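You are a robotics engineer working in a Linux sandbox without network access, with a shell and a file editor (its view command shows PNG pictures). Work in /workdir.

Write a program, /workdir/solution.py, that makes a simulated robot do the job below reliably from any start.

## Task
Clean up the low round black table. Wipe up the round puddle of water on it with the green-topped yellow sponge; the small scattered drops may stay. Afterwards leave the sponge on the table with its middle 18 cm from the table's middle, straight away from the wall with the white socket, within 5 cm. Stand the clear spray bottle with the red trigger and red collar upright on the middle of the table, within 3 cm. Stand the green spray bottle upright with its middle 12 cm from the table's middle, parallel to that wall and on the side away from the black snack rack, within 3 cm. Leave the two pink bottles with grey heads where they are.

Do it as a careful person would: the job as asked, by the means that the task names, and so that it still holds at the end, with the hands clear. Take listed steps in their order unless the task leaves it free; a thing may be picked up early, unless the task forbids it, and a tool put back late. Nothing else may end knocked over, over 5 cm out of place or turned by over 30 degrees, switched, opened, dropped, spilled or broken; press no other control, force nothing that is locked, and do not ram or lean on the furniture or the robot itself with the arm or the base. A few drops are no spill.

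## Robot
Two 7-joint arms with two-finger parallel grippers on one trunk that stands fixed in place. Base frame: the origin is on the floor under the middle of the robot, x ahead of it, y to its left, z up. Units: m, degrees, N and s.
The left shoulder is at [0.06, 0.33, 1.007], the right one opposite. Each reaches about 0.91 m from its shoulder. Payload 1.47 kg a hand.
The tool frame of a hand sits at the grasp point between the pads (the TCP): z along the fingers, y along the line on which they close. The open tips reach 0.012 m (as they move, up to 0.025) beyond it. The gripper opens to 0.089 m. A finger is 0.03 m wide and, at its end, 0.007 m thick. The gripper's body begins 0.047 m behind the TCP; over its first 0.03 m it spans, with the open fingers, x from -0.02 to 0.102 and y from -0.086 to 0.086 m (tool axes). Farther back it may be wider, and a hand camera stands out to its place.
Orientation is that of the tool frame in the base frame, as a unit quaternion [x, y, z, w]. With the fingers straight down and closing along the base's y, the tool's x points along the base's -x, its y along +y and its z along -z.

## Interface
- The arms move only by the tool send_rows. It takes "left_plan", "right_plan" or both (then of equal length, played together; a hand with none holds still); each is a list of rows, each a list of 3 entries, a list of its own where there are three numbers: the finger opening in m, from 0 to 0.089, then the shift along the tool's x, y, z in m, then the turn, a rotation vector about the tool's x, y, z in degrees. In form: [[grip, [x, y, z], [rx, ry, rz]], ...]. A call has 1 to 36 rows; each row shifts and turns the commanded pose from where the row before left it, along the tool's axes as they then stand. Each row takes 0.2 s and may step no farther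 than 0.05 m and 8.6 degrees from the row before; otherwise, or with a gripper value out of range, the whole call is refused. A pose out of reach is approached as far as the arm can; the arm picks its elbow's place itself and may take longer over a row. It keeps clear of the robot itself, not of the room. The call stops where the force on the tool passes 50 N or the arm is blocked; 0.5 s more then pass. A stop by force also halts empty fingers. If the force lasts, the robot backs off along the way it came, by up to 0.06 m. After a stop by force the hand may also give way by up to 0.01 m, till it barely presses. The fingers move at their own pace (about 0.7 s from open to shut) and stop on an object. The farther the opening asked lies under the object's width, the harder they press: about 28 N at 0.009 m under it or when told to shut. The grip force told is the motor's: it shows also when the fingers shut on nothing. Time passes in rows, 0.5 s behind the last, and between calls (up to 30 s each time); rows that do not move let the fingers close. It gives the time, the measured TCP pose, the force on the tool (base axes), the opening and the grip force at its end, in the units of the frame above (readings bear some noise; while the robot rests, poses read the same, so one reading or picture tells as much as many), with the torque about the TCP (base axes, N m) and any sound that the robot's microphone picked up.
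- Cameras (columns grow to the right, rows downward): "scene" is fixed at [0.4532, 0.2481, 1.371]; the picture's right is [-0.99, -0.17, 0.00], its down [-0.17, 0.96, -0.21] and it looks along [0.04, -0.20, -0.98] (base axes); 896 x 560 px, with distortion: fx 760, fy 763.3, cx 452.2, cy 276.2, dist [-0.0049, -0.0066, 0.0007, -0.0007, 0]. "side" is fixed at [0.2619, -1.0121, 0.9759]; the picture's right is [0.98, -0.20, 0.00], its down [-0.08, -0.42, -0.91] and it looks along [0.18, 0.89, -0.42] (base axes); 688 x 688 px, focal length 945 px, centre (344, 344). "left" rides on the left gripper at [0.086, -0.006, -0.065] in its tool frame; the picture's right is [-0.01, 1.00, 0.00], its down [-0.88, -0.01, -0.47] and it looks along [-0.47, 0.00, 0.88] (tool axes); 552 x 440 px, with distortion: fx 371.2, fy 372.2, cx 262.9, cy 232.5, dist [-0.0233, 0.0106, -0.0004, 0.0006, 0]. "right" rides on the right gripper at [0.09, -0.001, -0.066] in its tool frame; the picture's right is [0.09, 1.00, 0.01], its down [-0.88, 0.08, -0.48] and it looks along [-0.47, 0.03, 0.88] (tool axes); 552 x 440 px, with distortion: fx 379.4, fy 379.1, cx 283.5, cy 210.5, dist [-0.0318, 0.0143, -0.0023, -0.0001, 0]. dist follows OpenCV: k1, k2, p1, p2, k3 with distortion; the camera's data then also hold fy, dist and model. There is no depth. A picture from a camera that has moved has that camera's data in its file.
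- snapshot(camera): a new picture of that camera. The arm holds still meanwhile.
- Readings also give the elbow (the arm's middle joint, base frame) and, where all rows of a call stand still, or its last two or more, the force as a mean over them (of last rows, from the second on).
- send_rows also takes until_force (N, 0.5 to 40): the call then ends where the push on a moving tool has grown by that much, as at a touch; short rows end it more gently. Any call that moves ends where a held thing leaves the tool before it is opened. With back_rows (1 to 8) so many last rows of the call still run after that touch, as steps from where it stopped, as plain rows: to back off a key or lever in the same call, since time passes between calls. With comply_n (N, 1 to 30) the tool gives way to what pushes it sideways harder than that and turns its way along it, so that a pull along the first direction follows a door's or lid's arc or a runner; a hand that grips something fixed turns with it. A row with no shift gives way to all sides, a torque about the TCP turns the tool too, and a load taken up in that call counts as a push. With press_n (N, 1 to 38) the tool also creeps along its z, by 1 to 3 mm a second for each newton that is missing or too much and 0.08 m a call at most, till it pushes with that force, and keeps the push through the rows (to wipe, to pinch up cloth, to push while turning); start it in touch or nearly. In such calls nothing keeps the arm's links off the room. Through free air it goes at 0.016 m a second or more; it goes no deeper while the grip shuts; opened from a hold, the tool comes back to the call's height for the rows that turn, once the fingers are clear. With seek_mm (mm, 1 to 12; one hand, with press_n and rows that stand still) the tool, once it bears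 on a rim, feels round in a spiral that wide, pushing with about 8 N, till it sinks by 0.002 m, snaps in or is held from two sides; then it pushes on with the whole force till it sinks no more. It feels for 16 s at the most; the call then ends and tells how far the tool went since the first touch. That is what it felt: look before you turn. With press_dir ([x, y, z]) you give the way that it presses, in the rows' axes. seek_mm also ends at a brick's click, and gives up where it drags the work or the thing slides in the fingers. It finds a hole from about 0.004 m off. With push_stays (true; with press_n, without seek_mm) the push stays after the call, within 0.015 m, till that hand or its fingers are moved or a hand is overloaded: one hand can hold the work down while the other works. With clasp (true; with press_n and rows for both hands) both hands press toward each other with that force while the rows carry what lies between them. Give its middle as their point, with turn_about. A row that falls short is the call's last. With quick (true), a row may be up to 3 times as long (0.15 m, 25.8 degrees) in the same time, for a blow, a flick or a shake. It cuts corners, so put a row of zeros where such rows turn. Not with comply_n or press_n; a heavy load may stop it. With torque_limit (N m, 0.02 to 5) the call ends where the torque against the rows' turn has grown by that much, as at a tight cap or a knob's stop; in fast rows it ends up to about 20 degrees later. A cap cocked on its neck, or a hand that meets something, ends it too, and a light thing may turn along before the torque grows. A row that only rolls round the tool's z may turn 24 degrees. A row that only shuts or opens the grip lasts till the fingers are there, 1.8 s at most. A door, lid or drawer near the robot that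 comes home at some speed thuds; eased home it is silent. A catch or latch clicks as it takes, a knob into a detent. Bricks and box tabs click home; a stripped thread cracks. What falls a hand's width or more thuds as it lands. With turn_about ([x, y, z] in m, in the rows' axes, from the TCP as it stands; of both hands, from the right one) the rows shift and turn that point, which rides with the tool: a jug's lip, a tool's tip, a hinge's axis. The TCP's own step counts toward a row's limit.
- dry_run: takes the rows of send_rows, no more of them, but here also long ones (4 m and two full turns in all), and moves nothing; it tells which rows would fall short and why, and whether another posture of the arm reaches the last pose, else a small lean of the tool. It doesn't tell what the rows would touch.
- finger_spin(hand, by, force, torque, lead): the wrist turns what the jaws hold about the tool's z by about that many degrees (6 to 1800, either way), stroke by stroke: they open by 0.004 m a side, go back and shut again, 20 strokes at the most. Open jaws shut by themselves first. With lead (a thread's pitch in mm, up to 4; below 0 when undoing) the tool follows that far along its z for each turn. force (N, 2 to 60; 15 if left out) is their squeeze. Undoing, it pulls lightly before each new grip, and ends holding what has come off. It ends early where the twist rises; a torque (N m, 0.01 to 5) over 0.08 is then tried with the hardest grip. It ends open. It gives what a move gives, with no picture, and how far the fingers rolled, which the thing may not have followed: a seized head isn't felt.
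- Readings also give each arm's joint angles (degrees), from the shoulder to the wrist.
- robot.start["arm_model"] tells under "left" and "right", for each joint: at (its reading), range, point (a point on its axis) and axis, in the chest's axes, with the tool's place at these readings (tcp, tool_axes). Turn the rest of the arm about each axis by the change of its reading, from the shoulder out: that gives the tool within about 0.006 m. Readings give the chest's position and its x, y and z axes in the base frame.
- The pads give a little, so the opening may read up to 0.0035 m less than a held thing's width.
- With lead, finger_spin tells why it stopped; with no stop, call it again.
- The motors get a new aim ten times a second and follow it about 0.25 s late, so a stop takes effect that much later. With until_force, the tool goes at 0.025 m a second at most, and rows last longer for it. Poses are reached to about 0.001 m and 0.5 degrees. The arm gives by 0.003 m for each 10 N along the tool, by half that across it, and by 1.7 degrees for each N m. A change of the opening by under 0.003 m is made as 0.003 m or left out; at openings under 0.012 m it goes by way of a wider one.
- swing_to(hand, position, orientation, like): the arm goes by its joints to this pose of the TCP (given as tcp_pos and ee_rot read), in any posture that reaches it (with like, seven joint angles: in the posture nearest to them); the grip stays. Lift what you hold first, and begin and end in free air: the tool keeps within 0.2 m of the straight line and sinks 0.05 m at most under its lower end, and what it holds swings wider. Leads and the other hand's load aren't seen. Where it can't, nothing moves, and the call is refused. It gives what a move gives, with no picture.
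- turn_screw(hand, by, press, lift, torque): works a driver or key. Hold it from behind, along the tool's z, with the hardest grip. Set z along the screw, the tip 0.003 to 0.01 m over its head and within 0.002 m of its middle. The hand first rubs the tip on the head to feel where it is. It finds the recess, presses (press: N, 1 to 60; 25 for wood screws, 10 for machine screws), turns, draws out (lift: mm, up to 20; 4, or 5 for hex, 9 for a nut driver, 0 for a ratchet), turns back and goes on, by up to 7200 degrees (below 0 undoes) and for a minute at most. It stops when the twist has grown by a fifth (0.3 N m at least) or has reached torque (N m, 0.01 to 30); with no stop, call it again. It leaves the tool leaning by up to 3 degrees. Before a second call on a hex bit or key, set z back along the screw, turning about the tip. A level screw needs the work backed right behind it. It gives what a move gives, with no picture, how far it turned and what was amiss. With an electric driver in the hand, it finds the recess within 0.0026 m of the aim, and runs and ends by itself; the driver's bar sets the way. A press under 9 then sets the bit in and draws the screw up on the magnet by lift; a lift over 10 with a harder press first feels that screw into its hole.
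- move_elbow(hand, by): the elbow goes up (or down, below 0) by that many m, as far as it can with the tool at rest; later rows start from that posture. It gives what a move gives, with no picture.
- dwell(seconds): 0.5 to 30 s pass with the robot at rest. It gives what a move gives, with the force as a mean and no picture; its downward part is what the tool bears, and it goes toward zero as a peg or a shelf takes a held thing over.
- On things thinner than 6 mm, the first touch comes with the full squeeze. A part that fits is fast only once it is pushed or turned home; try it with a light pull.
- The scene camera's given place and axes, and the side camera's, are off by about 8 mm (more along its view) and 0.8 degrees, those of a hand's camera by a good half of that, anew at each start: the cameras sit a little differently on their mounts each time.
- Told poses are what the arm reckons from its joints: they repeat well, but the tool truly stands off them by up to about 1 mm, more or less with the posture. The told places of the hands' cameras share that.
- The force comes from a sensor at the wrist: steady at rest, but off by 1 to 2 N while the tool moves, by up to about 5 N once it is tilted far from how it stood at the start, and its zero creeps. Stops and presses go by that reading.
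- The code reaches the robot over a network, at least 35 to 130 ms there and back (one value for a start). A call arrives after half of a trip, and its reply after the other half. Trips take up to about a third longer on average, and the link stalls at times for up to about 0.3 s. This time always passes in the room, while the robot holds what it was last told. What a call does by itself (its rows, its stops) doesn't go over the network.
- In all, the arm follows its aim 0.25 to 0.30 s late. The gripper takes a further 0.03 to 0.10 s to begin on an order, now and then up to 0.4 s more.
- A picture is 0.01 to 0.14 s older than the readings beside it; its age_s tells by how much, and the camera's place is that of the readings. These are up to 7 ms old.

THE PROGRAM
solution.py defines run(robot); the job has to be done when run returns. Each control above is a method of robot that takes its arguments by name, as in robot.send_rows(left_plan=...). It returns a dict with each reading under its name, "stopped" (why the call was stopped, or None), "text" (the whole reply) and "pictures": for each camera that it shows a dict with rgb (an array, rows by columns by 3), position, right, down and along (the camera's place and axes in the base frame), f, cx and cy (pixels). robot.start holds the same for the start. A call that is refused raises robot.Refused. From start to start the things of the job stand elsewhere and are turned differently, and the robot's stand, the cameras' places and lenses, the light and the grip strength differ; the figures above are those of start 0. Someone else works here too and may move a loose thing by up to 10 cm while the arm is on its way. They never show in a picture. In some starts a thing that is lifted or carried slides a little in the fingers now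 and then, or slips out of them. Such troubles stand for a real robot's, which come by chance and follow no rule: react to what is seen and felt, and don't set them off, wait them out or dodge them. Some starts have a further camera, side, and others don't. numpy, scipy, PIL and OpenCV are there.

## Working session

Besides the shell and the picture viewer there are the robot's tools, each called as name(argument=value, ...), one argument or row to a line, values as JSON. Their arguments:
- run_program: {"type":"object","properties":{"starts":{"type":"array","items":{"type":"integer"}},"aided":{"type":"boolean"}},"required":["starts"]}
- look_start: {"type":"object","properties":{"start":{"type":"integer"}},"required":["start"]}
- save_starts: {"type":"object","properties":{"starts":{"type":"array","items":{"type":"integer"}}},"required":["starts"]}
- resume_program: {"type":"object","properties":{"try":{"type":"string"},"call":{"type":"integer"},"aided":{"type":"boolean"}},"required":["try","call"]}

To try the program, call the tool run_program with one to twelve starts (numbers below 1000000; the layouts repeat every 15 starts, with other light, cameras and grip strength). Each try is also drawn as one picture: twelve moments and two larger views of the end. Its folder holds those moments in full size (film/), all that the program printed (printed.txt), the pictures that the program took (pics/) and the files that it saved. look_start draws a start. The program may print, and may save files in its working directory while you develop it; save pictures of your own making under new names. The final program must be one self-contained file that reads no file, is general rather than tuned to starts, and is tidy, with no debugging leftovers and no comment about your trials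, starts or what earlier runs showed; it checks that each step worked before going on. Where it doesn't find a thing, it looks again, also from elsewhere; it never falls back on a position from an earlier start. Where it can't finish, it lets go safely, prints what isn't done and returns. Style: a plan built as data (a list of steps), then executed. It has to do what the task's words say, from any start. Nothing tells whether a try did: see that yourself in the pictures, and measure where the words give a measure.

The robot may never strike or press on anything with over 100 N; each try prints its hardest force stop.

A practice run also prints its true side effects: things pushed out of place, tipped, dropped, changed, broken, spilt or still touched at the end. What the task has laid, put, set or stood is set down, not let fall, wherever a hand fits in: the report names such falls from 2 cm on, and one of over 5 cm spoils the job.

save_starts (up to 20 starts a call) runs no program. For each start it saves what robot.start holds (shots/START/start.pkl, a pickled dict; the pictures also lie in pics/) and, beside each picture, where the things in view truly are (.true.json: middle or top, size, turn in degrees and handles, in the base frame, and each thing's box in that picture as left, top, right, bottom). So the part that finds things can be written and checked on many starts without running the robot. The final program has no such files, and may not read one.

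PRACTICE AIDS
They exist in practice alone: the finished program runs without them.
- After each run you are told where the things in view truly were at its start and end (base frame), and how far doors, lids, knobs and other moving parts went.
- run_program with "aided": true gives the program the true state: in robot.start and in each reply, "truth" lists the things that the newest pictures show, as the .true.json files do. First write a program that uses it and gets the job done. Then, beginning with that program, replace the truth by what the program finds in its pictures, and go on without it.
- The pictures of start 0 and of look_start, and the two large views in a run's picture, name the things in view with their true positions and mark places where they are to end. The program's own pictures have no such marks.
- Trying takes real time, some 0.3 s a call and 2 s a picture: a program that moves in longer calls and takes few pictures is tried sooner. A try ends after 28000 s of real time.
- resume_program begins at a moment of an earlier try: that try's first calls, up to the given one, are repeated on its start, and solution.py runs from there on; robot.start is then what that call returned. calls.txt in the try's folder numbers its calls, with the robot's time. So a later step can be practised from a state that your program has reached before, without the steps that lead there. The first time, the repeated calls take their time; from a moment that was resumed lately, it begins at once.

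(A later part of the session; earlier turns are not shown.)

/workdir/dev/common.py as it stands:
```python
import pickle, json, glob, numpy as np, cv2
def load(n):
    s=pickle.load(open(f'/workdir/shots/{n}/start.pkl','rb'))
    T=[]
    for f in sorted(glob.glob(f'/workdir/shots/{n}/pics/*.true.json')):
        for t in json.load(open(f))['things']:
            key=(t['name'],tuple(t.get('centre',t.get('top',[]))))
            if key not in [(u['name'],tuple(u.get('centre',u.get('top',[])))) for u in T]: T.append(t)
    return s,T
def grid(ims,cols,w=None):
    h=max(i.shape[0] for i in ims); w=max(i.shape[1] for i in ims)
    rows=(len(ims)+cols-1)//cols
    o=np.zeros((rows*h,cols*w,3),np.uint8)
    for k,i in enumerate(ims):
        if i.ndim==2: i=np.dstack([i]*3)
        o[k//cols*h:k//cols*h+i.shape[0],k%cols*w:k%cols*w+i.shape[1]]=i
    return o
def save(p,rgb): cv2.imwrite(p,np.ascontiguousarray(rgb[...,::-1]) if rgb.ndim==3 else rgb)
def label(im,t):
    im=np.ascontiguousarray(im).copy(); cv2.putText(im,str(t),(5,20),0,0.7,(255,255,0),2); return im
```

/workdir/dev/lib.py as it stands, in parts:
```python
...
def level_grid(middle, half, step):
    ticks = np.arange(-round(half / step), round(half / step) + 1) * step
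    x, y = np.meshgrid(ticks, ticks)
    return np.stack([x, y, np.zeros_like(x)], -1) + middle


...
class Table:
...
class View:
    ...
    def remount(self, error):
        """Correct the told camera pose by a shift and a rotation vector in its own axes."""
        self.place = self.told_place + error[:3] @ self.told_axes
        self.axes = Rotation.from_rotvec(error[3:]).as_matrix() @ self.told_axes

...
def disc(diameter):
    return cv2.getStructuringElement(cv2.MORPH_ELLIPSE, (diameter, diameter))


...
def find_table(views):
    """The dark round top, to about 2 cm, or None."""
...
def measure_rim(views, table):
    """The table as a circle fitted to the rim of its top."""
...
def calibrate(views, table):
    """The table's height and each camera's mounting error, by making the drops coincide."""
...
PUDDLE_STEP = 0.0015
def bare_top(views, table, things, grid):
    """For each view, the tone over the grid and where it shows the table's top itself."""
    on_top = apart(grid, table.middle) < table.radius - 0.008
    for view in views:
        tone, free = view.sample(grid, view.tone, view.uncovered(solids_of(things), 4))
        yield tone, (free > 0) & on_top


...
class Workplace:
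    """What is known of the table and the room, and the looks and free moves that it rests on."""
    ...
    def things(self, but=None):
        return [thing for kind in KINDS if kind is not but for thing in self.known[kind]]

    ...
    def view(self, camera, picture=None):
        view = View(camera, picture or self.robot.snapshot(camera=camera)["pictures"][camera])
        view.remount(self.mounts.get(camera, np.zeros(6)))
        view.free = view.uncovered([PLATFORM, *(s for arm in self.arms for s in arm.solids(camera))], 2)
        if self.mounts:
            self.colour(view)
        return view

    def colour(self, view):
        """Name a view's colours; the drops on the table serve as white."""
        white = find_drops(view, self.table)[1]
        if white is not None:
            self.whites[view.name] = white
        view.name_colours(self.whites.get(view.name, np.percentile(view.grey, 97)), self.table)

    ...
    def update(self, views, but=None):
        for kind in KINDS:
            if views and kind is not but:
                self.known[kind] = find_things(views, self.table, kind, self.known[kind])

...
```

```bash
        for arm, lean, shift, half_turns in product(self.place.arms, kind.leans, kind.shifts, (-1, 0, 1)):
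            yaw = arm.yaw + wrap(thing.yaw - arm.yaw, 180) + 180 * half_turns
            pose = np.r_[thing.placed(np.array([shift, 0, kind.grip_height])), yaw, lean]
            grip = Grip.of(arm, pose, thing)
            cost = (abs(lean) / 25 + 40 * abs(shift) + abs(yaw - arm.yaw) / 400
                    + apart(pose, arm.pose) + self.awkwardness(grip, [pose]))
            if cost < np.inf:
                options.append((cost, grip, pose))
        return options

    def endings(self, grip, start, spots, strokes):
        """The ways to bring a held thing to one of the spots, as (cost, poses there)."""
        kind, options = grip.thing.kind, []
        to_come = [replace(thing, foot=self.reserved[thing.kind])
                   for thing in self.place.things(but=kind) if thing.kind in self.reserved]
        for (spot, cost), turn in product(spots, (0, 20, -20, 45, -45, 70, -70, 100, -100)):
            yaw = start[3] + turn
            poses = [grip.pose(spot + turned(yaw) @ stroke, yaw) for stroke in strokes]
            cost += abs(turn) / 200 + self.awkwardness(grip, poses)
            if cost < np.inf:
                options.append((cost - 25 * self.clearance(grip, poses[:1], to_come, 0), poses))
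        return options

    def route(self, grip, start, end):
        """A clear path at carrying height from above one pose to above another, or None."""
        table, kind = self.place.table, grip.thing.kind
        others = self.place.things(but=kind)
        end = raised(end, CARRY_HEIGHT)
        start = at_height(start, end[2])
        needed = min(0.025, self.clearance(grip, [start, end], others, kind.grip_width) - 0.003)
        vias = level_grid(table.middle, table.radius, 0.05).reshape(-1, 3)
        vias = vias[apart(vias, table.middle) < table.radius - 0.07]
        vias = vias[np.argsort(apart(vias, start) + apart(vias, end))[:30]]
        paths = [[start, end]] + [[start, np.r_[via[:2], pose[2:]], end]
                                  for via in vias for pose in (start, end)]
        for path in paths:
            if all(self.clearance(grip, [pose], others, kind.grip_width) >= needed
                   for pose in subdivide(path, 0.015, 8)):
                return path
        return None

    def choose_grasp(self, thing, spots, strokes):
        """The easiest (arm, pose) from which the thing can be brought to a spot, or None."""
        options = [(cost + more, grip, pose, poses) for cost, grip, pose in self.grasps(thing)
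                   for more, poses in self.endings(grip, pose, spots, strokes)]
        failures = dict.fromkeys((grip for _, grip, _, _ in options), 0)
        for _, grip, pose, poses in sorted(options, key=COST):
            if failures[grip] >= 4:
                continue
            descent = [raised(pose, z) for z in np.arange(0, 0.2, 0.02)]
            gap = self.clearance(replace(grip, offset=grip.offset + UP), descent,
                                 self.place.things(but=thing.kind), thing.kind.opening)
            route = gap > 0.006 and self.route(grip, pose, poses[0])
            if route and grip.arm.can_follow([*self.place.way_over(grip.arm, pose), pose, *route, *poses]):
                print('grasp', grip.arm.hand, pose.round(3), '->', poses[0].round(3), 'cost', round(_, 2), 'fails', sum(failures.values())) #DEBUG
                return grip.arm, pose
            failures[grip] += 1
        return None

    def pick(self, kind, spots, strokes=IN_PLACE):
        """Take hold of a thing so that it can reach a spot; False if no hand can do that."""
        place = self.place
        for _ in range(5):
            thing = place.locate(kind)
            choice = self.choose_grasp(thing, spots, strokes)
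            if choice is None:
                return False
            arm, pose = choice
            place.park(place.other(arm))
            arm.opening = kind.opening
            arm.move(place.way_over(arm, pose))
            if self.close_in(Grip.of(arm, pose, thing)):
                return True
            arm.move(place.way_over(arm, arm.pose)[:1], step=0.02)
        raise Setback(f"the {kind.name} does not stay where it was seen")

    def close_in(self, grip):
        """Go down on the thing, looking on the way, and grip it; False if it has been moved."""
        place, arm, thing = self.place, grip.arm, grip.thing
        kind = thing.kind
        for height, pace in ((0.06, {"step": 0.025}), (0.0, {"step": 0.005, "until_force": 6})):
            place.update([place.view("scene"), place.view(arm.hand)])
            seen = next(iter(place.known[kind]), None)
            if seen is None or apart(seen.foot, thing.foot) > 0.012:
                return False
            yaw = arm.yaw + wrap(seen.yaw - arm.yaw, 180)
            pose = grip.pose(seen.foot, yaw)
            if abs(yaw - arm.yaw) > 12 or self.awkwardness(grip, [pose]) == np.inf:
                return False
            arm.move([at_height(pose, arm.pose[2]), raised(pose, height)], **pace)
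        _, last = fit([place.view(arm.hand)], seen, STANDING[:3])
        print('last look', (last.foot - seen.foot).round(4), round(last.yaw - seen.yaw, 1)) #DEBUG
        if apart(last.foot, seen.foot) > 0.012:
            return False
        arm.set_opening(kind.grip_width + 0.012)
        arm.set_opening(kind.squeeze * seen.scale)
        self.grip = Grip.of(arm, arm.pose, replace(seen, yaw=seen.yaw + wrap(arm.yaw - seen.yaw, 180)))
        self.feel_grip()
        self.lift()
        return True

    def feel_grip(self):
        arm, kind = self.grip.arm, self.grip.thing.kind
        if abs(arm.read("gripper_width") / kind.grip_width - 1) > 0.4 or arm.read("grip_force") < 2.5:
            raise Setback(f"the {kind.name} is not between the fingers")

    def check_grip(self):
        """Feel and see that the thing is held, and note how it sits in the fingers now."""
        self.feel_grip()
        arm, expected = self.grip.arm, self.grip.carried(self.grip.arm.pose)
        views = [self.place.view(arm.hand)]
        _, seen = fit(views, expected, IN_FINGERS)
        print('held', ((seen.foot - expected.foot) @ turned(expected.yaw)).round(4), round(seen.yaw - expected.yaw, 1), round(seen.pitch - expected.pitch, 1), round(_, 2), round(fit(views, expected, sizes=())[0], 2)) #DEBUG
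        if not confirmed(views, seen):
            print('not confirmed', seen.conf) #DEBUG

    def lift(self):
        arm = self.grip.arm
        arm.move([raised(arm.pose, CARRY_HEIGHT)], step=0.006)
        self.check_grip()

    def carry(self, spots, strokes=IN_PLACE):
        """Bring the held thing over the best of the spots; gives the poses there, or None."""
        grip, arm = self.grip, self.grip.arm
        self.place.update([self.place.view("scene")], but=grip.thing.kind)
        for _, poses in sorted(self.endings(grip, arm.pose, spots, strokes), key=COST)[:15]:
            route = self.route(grip, arm.pose, poses[0])
            if route and arm.can_follow(route + poses):
                arm.move(route, step=0.015, turn=5)
                self.check_grip()
                return poses
        return None

    def touch_down(self):
        """Lower the held thing till the table bears it."""
        arm = self.grip.arm
        hanging = arm.read("force")[2]
        lowest = self.place.table.middle[2] + self.grip.offset[2] - 0.008
        for _ in range(4):
            arm.go([at_height(arm.pose, lowest)], step=0.002, until_force=2.5)
            if arm.read("force")[2] - hanging > 1.2:
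                return
            self.feel_grip()
        raise Setback(f"the table is not felt under the {self.grip.thing.kind.name}")

    def let_go(self):
        """Open the fingers and draw the hand straight up."""
        grip, self.grip = self.grip, None
        arm, thing = grip.arm, grip.carried(grip.arm.pose)
        foot = np.r_[thing.foot[:2], self.place.table.middle[2]]
        self.place.known[thing.kind] = [replace(thing, foot=foot, pitch=0.0)]
        arm.set_opening(thing.kind.grip_width + 0.008)
        arm.set_opening(thing.kind.opening)
        arm.move([raised(arm.pose, 0.05)], step=0.0125)
        arm.move(self.place.way_over(arm, arm.pose)[:1])
        self.place.update([self.place.view("scene"), self.place.view(arm.hand)])

    def put_down(self):
        """Set down whatever is held, where it is."""
        if self.grip:
            try:
                self.feel_grip()
                self.touch_down()
            except Setback as setback:
                print(f"Letting go: {setback}.")
            self.let_go()

    def bring(self, kind, spots):
        """Set a thing down on one of the spots; False if there is no way to."""
        if self.grip and self.grip.thing.kind is not kind:
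            self.put_down()
        if (self.grip or self.pick(kind, spots)) and self.carry(spots):
            self.put_down()
            return True
        return False

    def free_spots(self, kind, cost_of):
        """The cheapest few spots on the table with room about them."""
        table = self.place.table
        spots = level_grid(table.middle, table.radius, 0.03).reshape(-1, 3)
        spots = spots[apart(spots, table.middle) < table.radius - 0.08]
        for other in self.place.things(but=kind):
            spots = spots[apart(spots, other.foot) > 0.12]
        return sorted(((spot, cost_of(spot)) for spot in spots), key=itemgetter(1))[:6]

    def hand_over(self, kind, goal):
        """Set a thing down on its way to a goal, where both hands reach it."""
        def cost_of(spot):
            return 10 * max(apart(spot, arm.shoulder) for arm in self.place.arms) + 8 * apart(spot, goal)
        return self.bring(kind, self.free_spots(kind, cost_of))

    def make_room(self, kind, goal):
        """Shift a thing of the job that crowds this one or its goal; False if none does."""
        needed = np.array([goal, self.place.locate(kind).foot])
        crowding = [(apart(needed, thing.foot).min(), thing) for thing in self.place.things(but=kind)
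                    if apart(thing.foot, self.reserved.get(thing.kind, thing.foot)) > 0.03]
        gap, thing = min(crowding, key=COST, default=(np.inf, None))
        if gap > 0.15:
            return False

        def cost_of(spot):
            return 5 * apart(spot, thing.foot) + 30 * max(0, 0.2 - apart(needed, spot).min())
        return self.bring(thing.kind, self.free_spots(thing.kind, cost_of))

    def open_way(self, kind, goal):
        """Change what keeps a thing from being brought to its goal."""
        self.put_down()
        if not (self.make_room(kind, goal) or self.hand_over(kind, goal)):
            raise Setback(f"no hand can take the {kind.name} there")


# -------------------------------------------------------------------------------------- the plan

@dataclass
class Wipe:
    """Wipe up the puddle; the tool stays in the hand for the next step."""
    title: str
    tool: Kind
    press: float = 5.0  # N
    dry: bool = False

    def holds(self, place):
        return self.dry

    def perform(self, place, handler):
        wet = place.puddle.area
        for _ in range(4):
            middle, radius = place.puddle.circle(wet)
            spots, strokes = [(middle, 0)], self.strokes(radius)
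            poses = (handler.grip or handler.pick(self.tool, spots, strokes)) and handler.carry(spots, strokes)
            if not poses:
                handler.open_way(self.tool, middle)
                continue
            self.rub(handler, poses)
            wet = self.inspect(place, handler)
            print('wet', wet.sum(), 'of', place.puddle.area.sum()) #DEBUG
            self.dry = wet.sum() < 0.015 * place.puddle.area.sum()
            if self.dry:
                return

    @staticmethod
    def strokes(radius):
        """Three overlapping lanes, the middle one first, that carry the sponge past every edge."""
        along, across = max(0.03, radius - 0.01), max(0.012, radius - 0.016)
        return [np.array([along * x, across * y, 0])
                for x, y in ((1, 0), (-1, 0), (-0.7, 1), (0.7, 1), (0.7, -1), (-0.7, -1), (0, 0))]

    def rub(self, handler, poses):
        arm = handler.grip.arm
        handler.touch_down()
        stopped = arm.go([at_height(pose, arm.pose[2]) for pose in poses[1:]], step=0.013,
                         press_n=self.press, press_dir=(-UP @ arm.axes).tolist())
        if stopped:
            raise Setback(f"the wiping was cut short: {stopped}")
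        handler.lift()

    def inspect(self, place, handler):
        """Take the tool aside and see what water is left."""
        arm, table = handler.grip.arm, place.table
        middle, _ = place.puddle.circle(place.puddle.area)
        sight = np.linspace(middle, place.robot.start["pictures"]["scene"]["position"], 40)
        spots = []
        for spot in middle + 0.17 * heading(np.arange(0, 360, 20)):
            wrist = spot + (WRIST_HEIGHT + self.tool.grip_height) * UP
            limb = np.vstack([np.linspace(spot, wrist, 8), np.linspace(wrist, arm.read("elbow"), 12)])
            if apart(spot, table.middle) < table.radius - 0.05:
                spots.append((spot, -25 * cKDTree(sight).query(limb)[0].min()))
        views = []
        for attempt in range(3):
            handler.carry(spots)
            spots = [(spot, cost) for spot, cost in spots if apart(spot, arm.pose) > 0.1]
            views.append(place.view("scene"))
            if attempt:
                helper = place.other(arm)
                views += place.look_at(helper, middle, bearing(middle - helper.shoulder), lean=10)
                place.park(helper)
            for view in views[-1 - bool(attempt):]:
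                view.free = view.uncovered(solids_of([handler.grip.carried(arm.pose)]))
            wet = water_left(views, table, place.things(but=self.tool), place.puddle)
            if wet is not None:
                return wet
        raise Setback("the wiped spot cannot be seen")


@dataclass
class Put:
    """Stand a thing at so far from the table's middle, away from the wall and from the rack."""
    title: str
    kind: Kind
    within: float
    from_wall: float = 0.0
    from_rack: float = 0.0

    def goal(self, place):
        facing = place.wall.facing
        return (place.table.middle - self.from_wall * heading(facing)
                - self.from_rack * heading(facing + 90 * place.rack_side))

    def holds(self, place):
        return any(apart(thing.foot, self.goal(place)) < 0.65 * self.within
                   for thing in place.known[self.kind])

    def perform(self, place, handler):
        goal = self.goal(place)
        spots = [(goal, 0)] + [(goal + 0.35 * self.within * heading(bearing(arm.shoulder - goal)), 1)
                               for arm in place.arms]
        if not handler.bring(self.kind, spots):
            handler.open_way(self.kind, goal)


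def build_plan():
    return [
        Wipe("wipe up the puddle with the sponge", SPONGE),
        Put("leave the sponge 18 cm from the middle, away from the wall", SPONGE, 0.05, from_wall=0.18),
        Put("stand the clear spray bottle on the middle", CLEAR_BOTTLE, 0.03),
        Put("stand the green spray bottle 12 cm from the middle, away from the rack",
            GREEN_BOTTLE, 0.03, from_rack=0.12),
    ]


def execute(plan, place, handler):
    """Do each step till it holds; then check all with the hands clear, and mend what has changed."""
    handler.reserved = {step.kind: step.goal(place) for step in plan if isinstance(step, Put)}
    for _ in range(3):
        for step in plan:
            for _ in range(5):
                if step.holds(place) and not handler.grip:
                    break
                try:
                    step.perform(place, handler)
                except (Setback, place.robot.Refused) as setback:
                    print(f"Setback in '{step.title}': {setback}.")
                    handler.put_down()
                if step.holds(place):
                    break
        handler.put_down()
        place.overview()
        if all(step.holds(place) for step in plan):
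            return


def run(robot):
    place = Workplace(robot)
    handler = Handler(place)
    plan = open_steps = build_plan()
    globals()['PLACE'] = place #DEBUG
    try:
        place.survey()
        if SURVEY_ONLY: return #DEBUG
        execute(plan, place, handler)
    except (Setback, robot.Refused) as setback:
        print(f"Giving up: {setback}.")
        handler.put_down()
    if place.puddle:
        open_steps = [step for step in plan if not step.holds(place)]
    for step in plan:
        print(f"{'NOT done' if step in open_steps else 'Done'}: {step.title}.")
E
python3 - <<'E'
s=open('/workdir/dev/a_see.py').read()
s=s.replace("grip_height=0.0, grip_width=0.0, squeeze=0.0, opening=0.0):","grip_height=0.0, grip_width=0.0, squeeze=0.0, opening=0.0,\n                 leans=(0, 10, -10, 20, -20, 30, -30), shifts=(0,)):")
s=s.replace("        self.squeeze, self.opening = squeeze, opening\n","        self.squeeze, self.opening, self.leans, self.shifts = squeeze, opening, leans, shifts\n")
s=s.replace("        self.height = self.corners[:, 2].max()\n","        self.nearest = cKDTree(self.surface)\n")
s=s.replace("squeeze=0.048, opening=0.085)","squeeze=0.048, opening=0.085,\n    leans=(0, 15, -15), shifts=(0, 0.02, -0.02))")
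open('/workdir/dev/a_see.py','w').write(s)
E
cat > z_debug.py <<'E'


# ---- development wrapper
import pickle as _pk, time as _time, traceback as _tb
np.set_printoptions(suppress=True, linewidth=200, legacy='1.25')
_run = run
class _Proxy:
    def __init__(self, robot):
        self._r = robot; self.start = robot.start; self.Refused = robot.Refused; self.log = [('start', {}, robot.start)]
    def __getattr__(self, name):
        def call(**k):
            try: r = getattr(self._r, name)(**k)
            except self.Refused as e:
                print('REFUSED', name, e); self.log.append((name, k, {'refused': str(e)})); raise
            self.log.append((name, k, r))
            if name == 'send_rows':
                h = 'left' if 'left_plan' in k else 'right'
                extra = [l[:110] for l in r['text'].split('\n') if not l.startswith(('left', 'right', 'chest', 'clock'))]
                print(f"  #{len(self.log)-1} t{r['clock']} {h[0]} n{len(k[h+'_plan'])}", np.round(r[h+'_tcp_pos'], 3), 'F', r[h+'_force'], 'w', r[h+'_gripper_width'], r[h+'_grip_force'], 'j', np.round(r[h+'_joint angles']).astype(int), extra or '')
            elif name == 'dry_run' and 'fall short' in r['text']: print('  dry', r['text'][:150])
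            return r
        return call
_out = open('trace.txt', 'w'); _print = print
def print(*a, **k):
    _print(*a, **k, file=_out, flush=True)
    if str(a[0]).startswith(('Setback', 'NOT', 'Giving', 'Looking', 'Letting', 'REFUSED', 'Traceback')): _print(*a, **k)
def run(robot):
    p = _Proxy(robot); t = _time.process_time()
    try: _run(p)
    except Exception: print(_tb.format_exc())
    finally:
        P = PLACE
        print('END cpu', round(_time.process_time() - t), 'table', P.table and (P.table.middle.round(4), round(P.table.radius, 4)), 'wall', P.wall and P.wall.__dict__, 'side', P.rack_side)
        for x in P.things(): print('END', x.kind.name, x.foot.round(3), round(x.yaw), round(x.scale, 3))
        _pk.dump(p.log, open('log.pkl', 'wb'))
E
cat > build.py <<'E'
import sys
mode=sys.argv[1]
s=''.join(open('/workdir/dev/'+f).read() for f in ('a_see.py','b_body.py','c_job.py'))
open('/workdir/dev/lib.py','w').write(s+'\nSURVEY_ONLY=False\n')
if mode=='final': s=''.join(l for l in s.splitlines(True) if '#DEBUG' not in l)
else: s+=f"\nSURVEY_ONLY={mode=='survey'}\n"+open('/workdir/dev/z_debug.py').read()
compile(s,'s','exec')
if mode!='lib': open('/workdir/solution.py','w').write(s)
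E
python3 build.py debug; df -h /workdir | tail -1; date
```

```text
/dev/vda        252G  1.7G   80G   3% /
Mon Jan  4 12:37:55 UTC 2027
```

run_program(
  starts=[1],
  aided=true,
)

```text
start 1: the program ran to its end; ended at 116 s after 72 calls; force stops 0; side effects: sponge was laid on the spill, not wiped over it; picture: runs/005_start1/film.png
truly, at the start (base frame, m): sponge middle [0.527, -0.204, 0.308]; round table top [0.566, 0.062, 0.291], turned -38.0 degrees; green spray bottle middle [0.305, 0.032, 0.362], turned -43.0 degrees; clear spray bottle middle [0.691, -0.166, 0.361], turned -39.0 degrees; pink bottle's nozzle middle [0.585, 0.326, 0.468], turned to 90.0 degrees (shut 0.0, open 90.0); pink-collared spray head middle [0.622, 0.297, 0.389], turned -38.0 degrees; trigger middle [0.593, 0.32, 0.436], turned to -0.0 degrees (shut 0.0, open 20.0); clear bottle's nozzle middle [0.649, -0.131, 0.468], turned to 90.0 degrees (shut 0.0, open 90.0); trigger middle [0.656, -0.137, 0.436], turned to -0.0 degrees (shut 0.0, open 20.0); pink spray bottle middle [0.628, 0.292, 0.361], turned -38.0 degrees; pink bottle's nozzle middle [0.742, 0.202, 0.468], turned to 90.0 degrees (shut 0.0, open 90.0); red-collared spray head middle [0.685, -0.16, 0.389], turned -39.0 degrees; hooded spray head middle [0.3, 0.037, 0.395], turned -43.0 degrees; trigger middle [0.75, 0.196, 0.436], turned to -0.0 degrees (shut 0.0, open 20.0); green bottle's nozzle middle [0.261, 0.072, 0.474], turned to 90.0 degrees (shut 0.0, open 90.0); trigger middle [0.268, 0.066, 0.44], turned to -0.0 degrees (shut 0.0, open 20.0)
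truly, at the end (base frame, m): sponge middle [0.527, -0.204, 0.308]; round table top [0.566, 0.062, 0.291], turned -38.0 degrees; green spray bottle middle [0.305, 0.032, 0.362], turned -43.0 degrees; clear spray bottle middle [0.691, -0.166, 0.361], turned -39.0 degrees; pink bottle's nozzle middle [0.585, 0.326, 0.468], turned to 90.0 degrees (shut 0.0, open 90.0); trigger middle [0.593, 0.32, 0.436], turned to -0.0 degrees (shut 0.0, open 20.0); pink-collared spray head middle [0.622, 0.297, 0.389], turned -38.0 degrees
truly, parts that move: pink bottle's nozzle turns from 0 (shut) to 90 (open) degrees: 90 at the start, 90 to 90 on the way, 90 at the end; trigger turns from 0 (shut) to 20 (open) degrees: -0 at the start, -0 to -0 on the way, -0 at the end; clear bottle's nozzle turns from 0 (shut) to 90 (open) degrees: 90 at the start, 90 to 90 on the way, 90 at the end; trigger turns from 0 (shut) to 20 (open) degrees: -0 at the start, -0 to -0 on the way, -0 at the end; pink bottle's nozzle turns from 0 (shut) to 90 (open) degrees: 90 at the start, 90 to 90 on the way, 90 at the end; trigger turns from 0 (shut) to 20 (open) degrees: -0 at the start, -0 to -0 on the way, -0 at the end; green bottle's nozzle turns from 0 (shut) to 90 (open) degrees: 90 at the start, 90 to 90 on the way, 90 at the end; trigger turns from 0 (shut) to 20 (open) degrees: -0 at the start, -0 to -0 on the way, -0 at the end
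Looking again: the puddle is not in sight.
Looking again: the puddle is not in sight.
Looking again: the puddle is not in sight.
Giving up: the survey stays incomplete.
NOT done: wipe up the puddle with the sponge.
NOT done: leave the sponge 18 cm from the middle, away from the wall.
NOT done: stand the clear spray bottle on the middle.
NOT done: stand the green spray bottle 12 cm from the middle, away from the rack.
```

```bash
cd /workdir/dev; head -14 ../runs/005_start1/trace.txt | cut -c1-170; grep -E 'END|puddle|contrast' ../runs/005_start1/trace.txt | cut -c1-400
cat > replay.py <<'E'
from common import *
import lib, sys, time, io, contextlib
from lib import *
np.set_printoptions(precision=4,suppress=True,linewidth=200,legacy='1.25')
class Fake:
    class Refused(Exception): pass
    def __init__(s,start): s.start=start
def getlog(run):
    return pickle.load(open(glob.glob(f'/workdir/runs/{int(run):03d}_*/log.pkl')[0],'rb'))
def startno(run): return int(glob.glob(f'/workdir/runs/{int(run):03d}_*')[0].split('start')[1])
def truth(run):
    T=load(startno(run)%15)[1]; D={x['name']:x for x in T if 'top' in x or x['name']!='round table'}; return D
def allviews(run,upto=None):
    log=getlog(run); P=Workplace(Fake(log[0][2])); V=[]
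    for i,(name,k,r) in enumerate(log[:upto]):
        if name in('send_rows',) and 'refused' not in r: P.arms[0].readings.update(r)
        for c,p in r.get('pictures',{}).items():
            if c!='side':
                v=P.view(c,p); v.i=i; v.readings=dict(P.arms[0].readings); v.truth=r.get('truth'); V.append(v)
    return P,V
def surveyed(run):
    P,V=allviews(run)
    P.table=find_table(V[:5]); sc=[i for i,v in enumerate(V) if v.name=='scene']
    S=[V[sc[2]]]+[v for v in V[:sc[2]] if v.name!='scene']
    z,P.mounts=calibrate(S,P.table)
    for v in V: v.remount(P.mounts[v.name])
    P.table=measure_rim(S,Table(np.r_[P.table.middle[:2],z]))
    for v in V: P.colour(v)
    P.update(S[:1])
    return P,V,S
def small(v,w=345,h=275,mask=False):
    im=v.rgb.astype(np.uint8)
    if mask: im[v.free==0]=im[v.free==0]*[1,.6,1]+[15,0,15]*(im[v.free==0]<200)
    return label(cv2.resize(im,(w,h),interpolation=cv2.INTER_AREA),f'{v.i}{v.name}')
E
cat > t6.py <<'E'
from replay import *
P,V,S=surveyed(5)
ims=[small(v,mask=True) for v in [S[0]]+S[3:]]
g=level_grid(P.table.middle,P.table.radius,PUDDLE_STEP)
tone,seen=next(bare_top(S,P.table,P.things(),g))
even=cv2.GaussianBlur(cv2.morphologyEx(tone, cv2.MORPH_OPEN, disc(13)), (0, 0), 1.5)
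ims.append(cv2.resize((np.clip((even-2.8)*150,0,255)*seen).astype(np.uint8),(275,275)))
save('a.png',grid(ims,4))
E
python3 t6.py
```

```text
  #1 t2.1 l n7 [0.497 0.199 0.727] F [0.0, -0.4, -0.1] w 0.0889 0.0 j [ -20   30   34  130  -34   30 -139] 
  #2 t3.9 r n6 [ 0.464 -0.196  0.727] F [0.0, -0.1, -0.1] w 0.0889 0.0 j [ -24   27   38  136  -38   28 -134] 
  #6 t9.2 l n14 [0.328 0.555 0.639] F [-0.1, 0.0, 0.0] w 0.0889 0.0 j [ -50   32    2  146  -39    2 -129] 
  #8 t12.4 r n12 [ 0.362 -0.505  0.641] F [-0.2, 0.0, -0.3] w 0.0889 0.0 j [ -48   33    8  144  -53    5 -139] 
  #11 t17.7 l n18 [ 0.322 -0.043  0.662] F [0.4, 1.4, 0.6] w 0.0889 0.1 j [102  48 -37 123  15  28 -76] 
  #14 t20.2 l n8 [ 0.508 -0.06   0.661] F [0.4, 0.3, 0.0] w 0.0889 0.1 j [ 60  55 -21  93  29  38 -96] 
  #17 t25.0 l n20 [0.33  0.555 0.638] F [-0.1, 0.1, 0.2] w 0.0889 0.1 j [ -31   33   -2  146   35    2 -158] 
  #19 t29.8 r n15 [ 0.479 -0.174  0.658] F [-0.2, -0.2, 0.2] w 0.0889 0.1 j [  28   44  -24  134  -62  -31 -149] 
  #22 t34.1 r n17 [0.48  0.151 0.66 ] F [0.0, 0.0, -0.2] w 0.0889 0.1 j [ 45  59   5  80  -6  42 -83] 
  #25 t39.0 r n20 [ 0.364 -0.506  0.641] F [0.0, -0.2, 0.1] w 0.0889 0.1 j [ -34   32    1  148  -15    0 -124] 
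puddle votes 2.33 1.86 0
contrast 0.0
Looking again: the puddle is not in sight.
  #29 t50.5 l n21 [ 0.413 -0.152  0.654] F [0.4, 1.1, 0.1] w 0.0889 0.0 j [ 78  74 -36  62  25  71 -43] 
puddle votes 2.33 1.86 0
contrast 0.0
Looking again: the puddle is not in sight.
puddle votes 3.64 2.65 0
contrast 0.0
Looking again: the puddle is not in sight.
puddle votes 4.89 3.4 0
contrast 0.0
Looking again: the puddle is not in sight.
NOT done: wipe up the puddle with the sponge.
END cpu 32 table (array([0.5651, 0.0598, 0.2922]), 0.3501) wall {'foot': array([0.8206537 , 0.38691591, 0.        ]), 'facing': 52.0, 'score': 1.933575863018632, 'socket': (1.8734928, -0.5199999999999998, 0.16800000000000004), 'rack': ({1: 0.0, -1: 0.5894848645778014}, {1: 1944, -1: 3666})} side -1
END sponge [ 0.527 -0.205  0.292] 6 1.038
END clear spray bottle [ 0.693 -0.168  0.292] 140 0.99
END green spray bottle [0.305 0.033 0.292] 136 1.002
END pink bottle [0.629 0.291 0.292] 142 0.995
END pink bottle [0.787 0.168 0.292] 142 0.995
```

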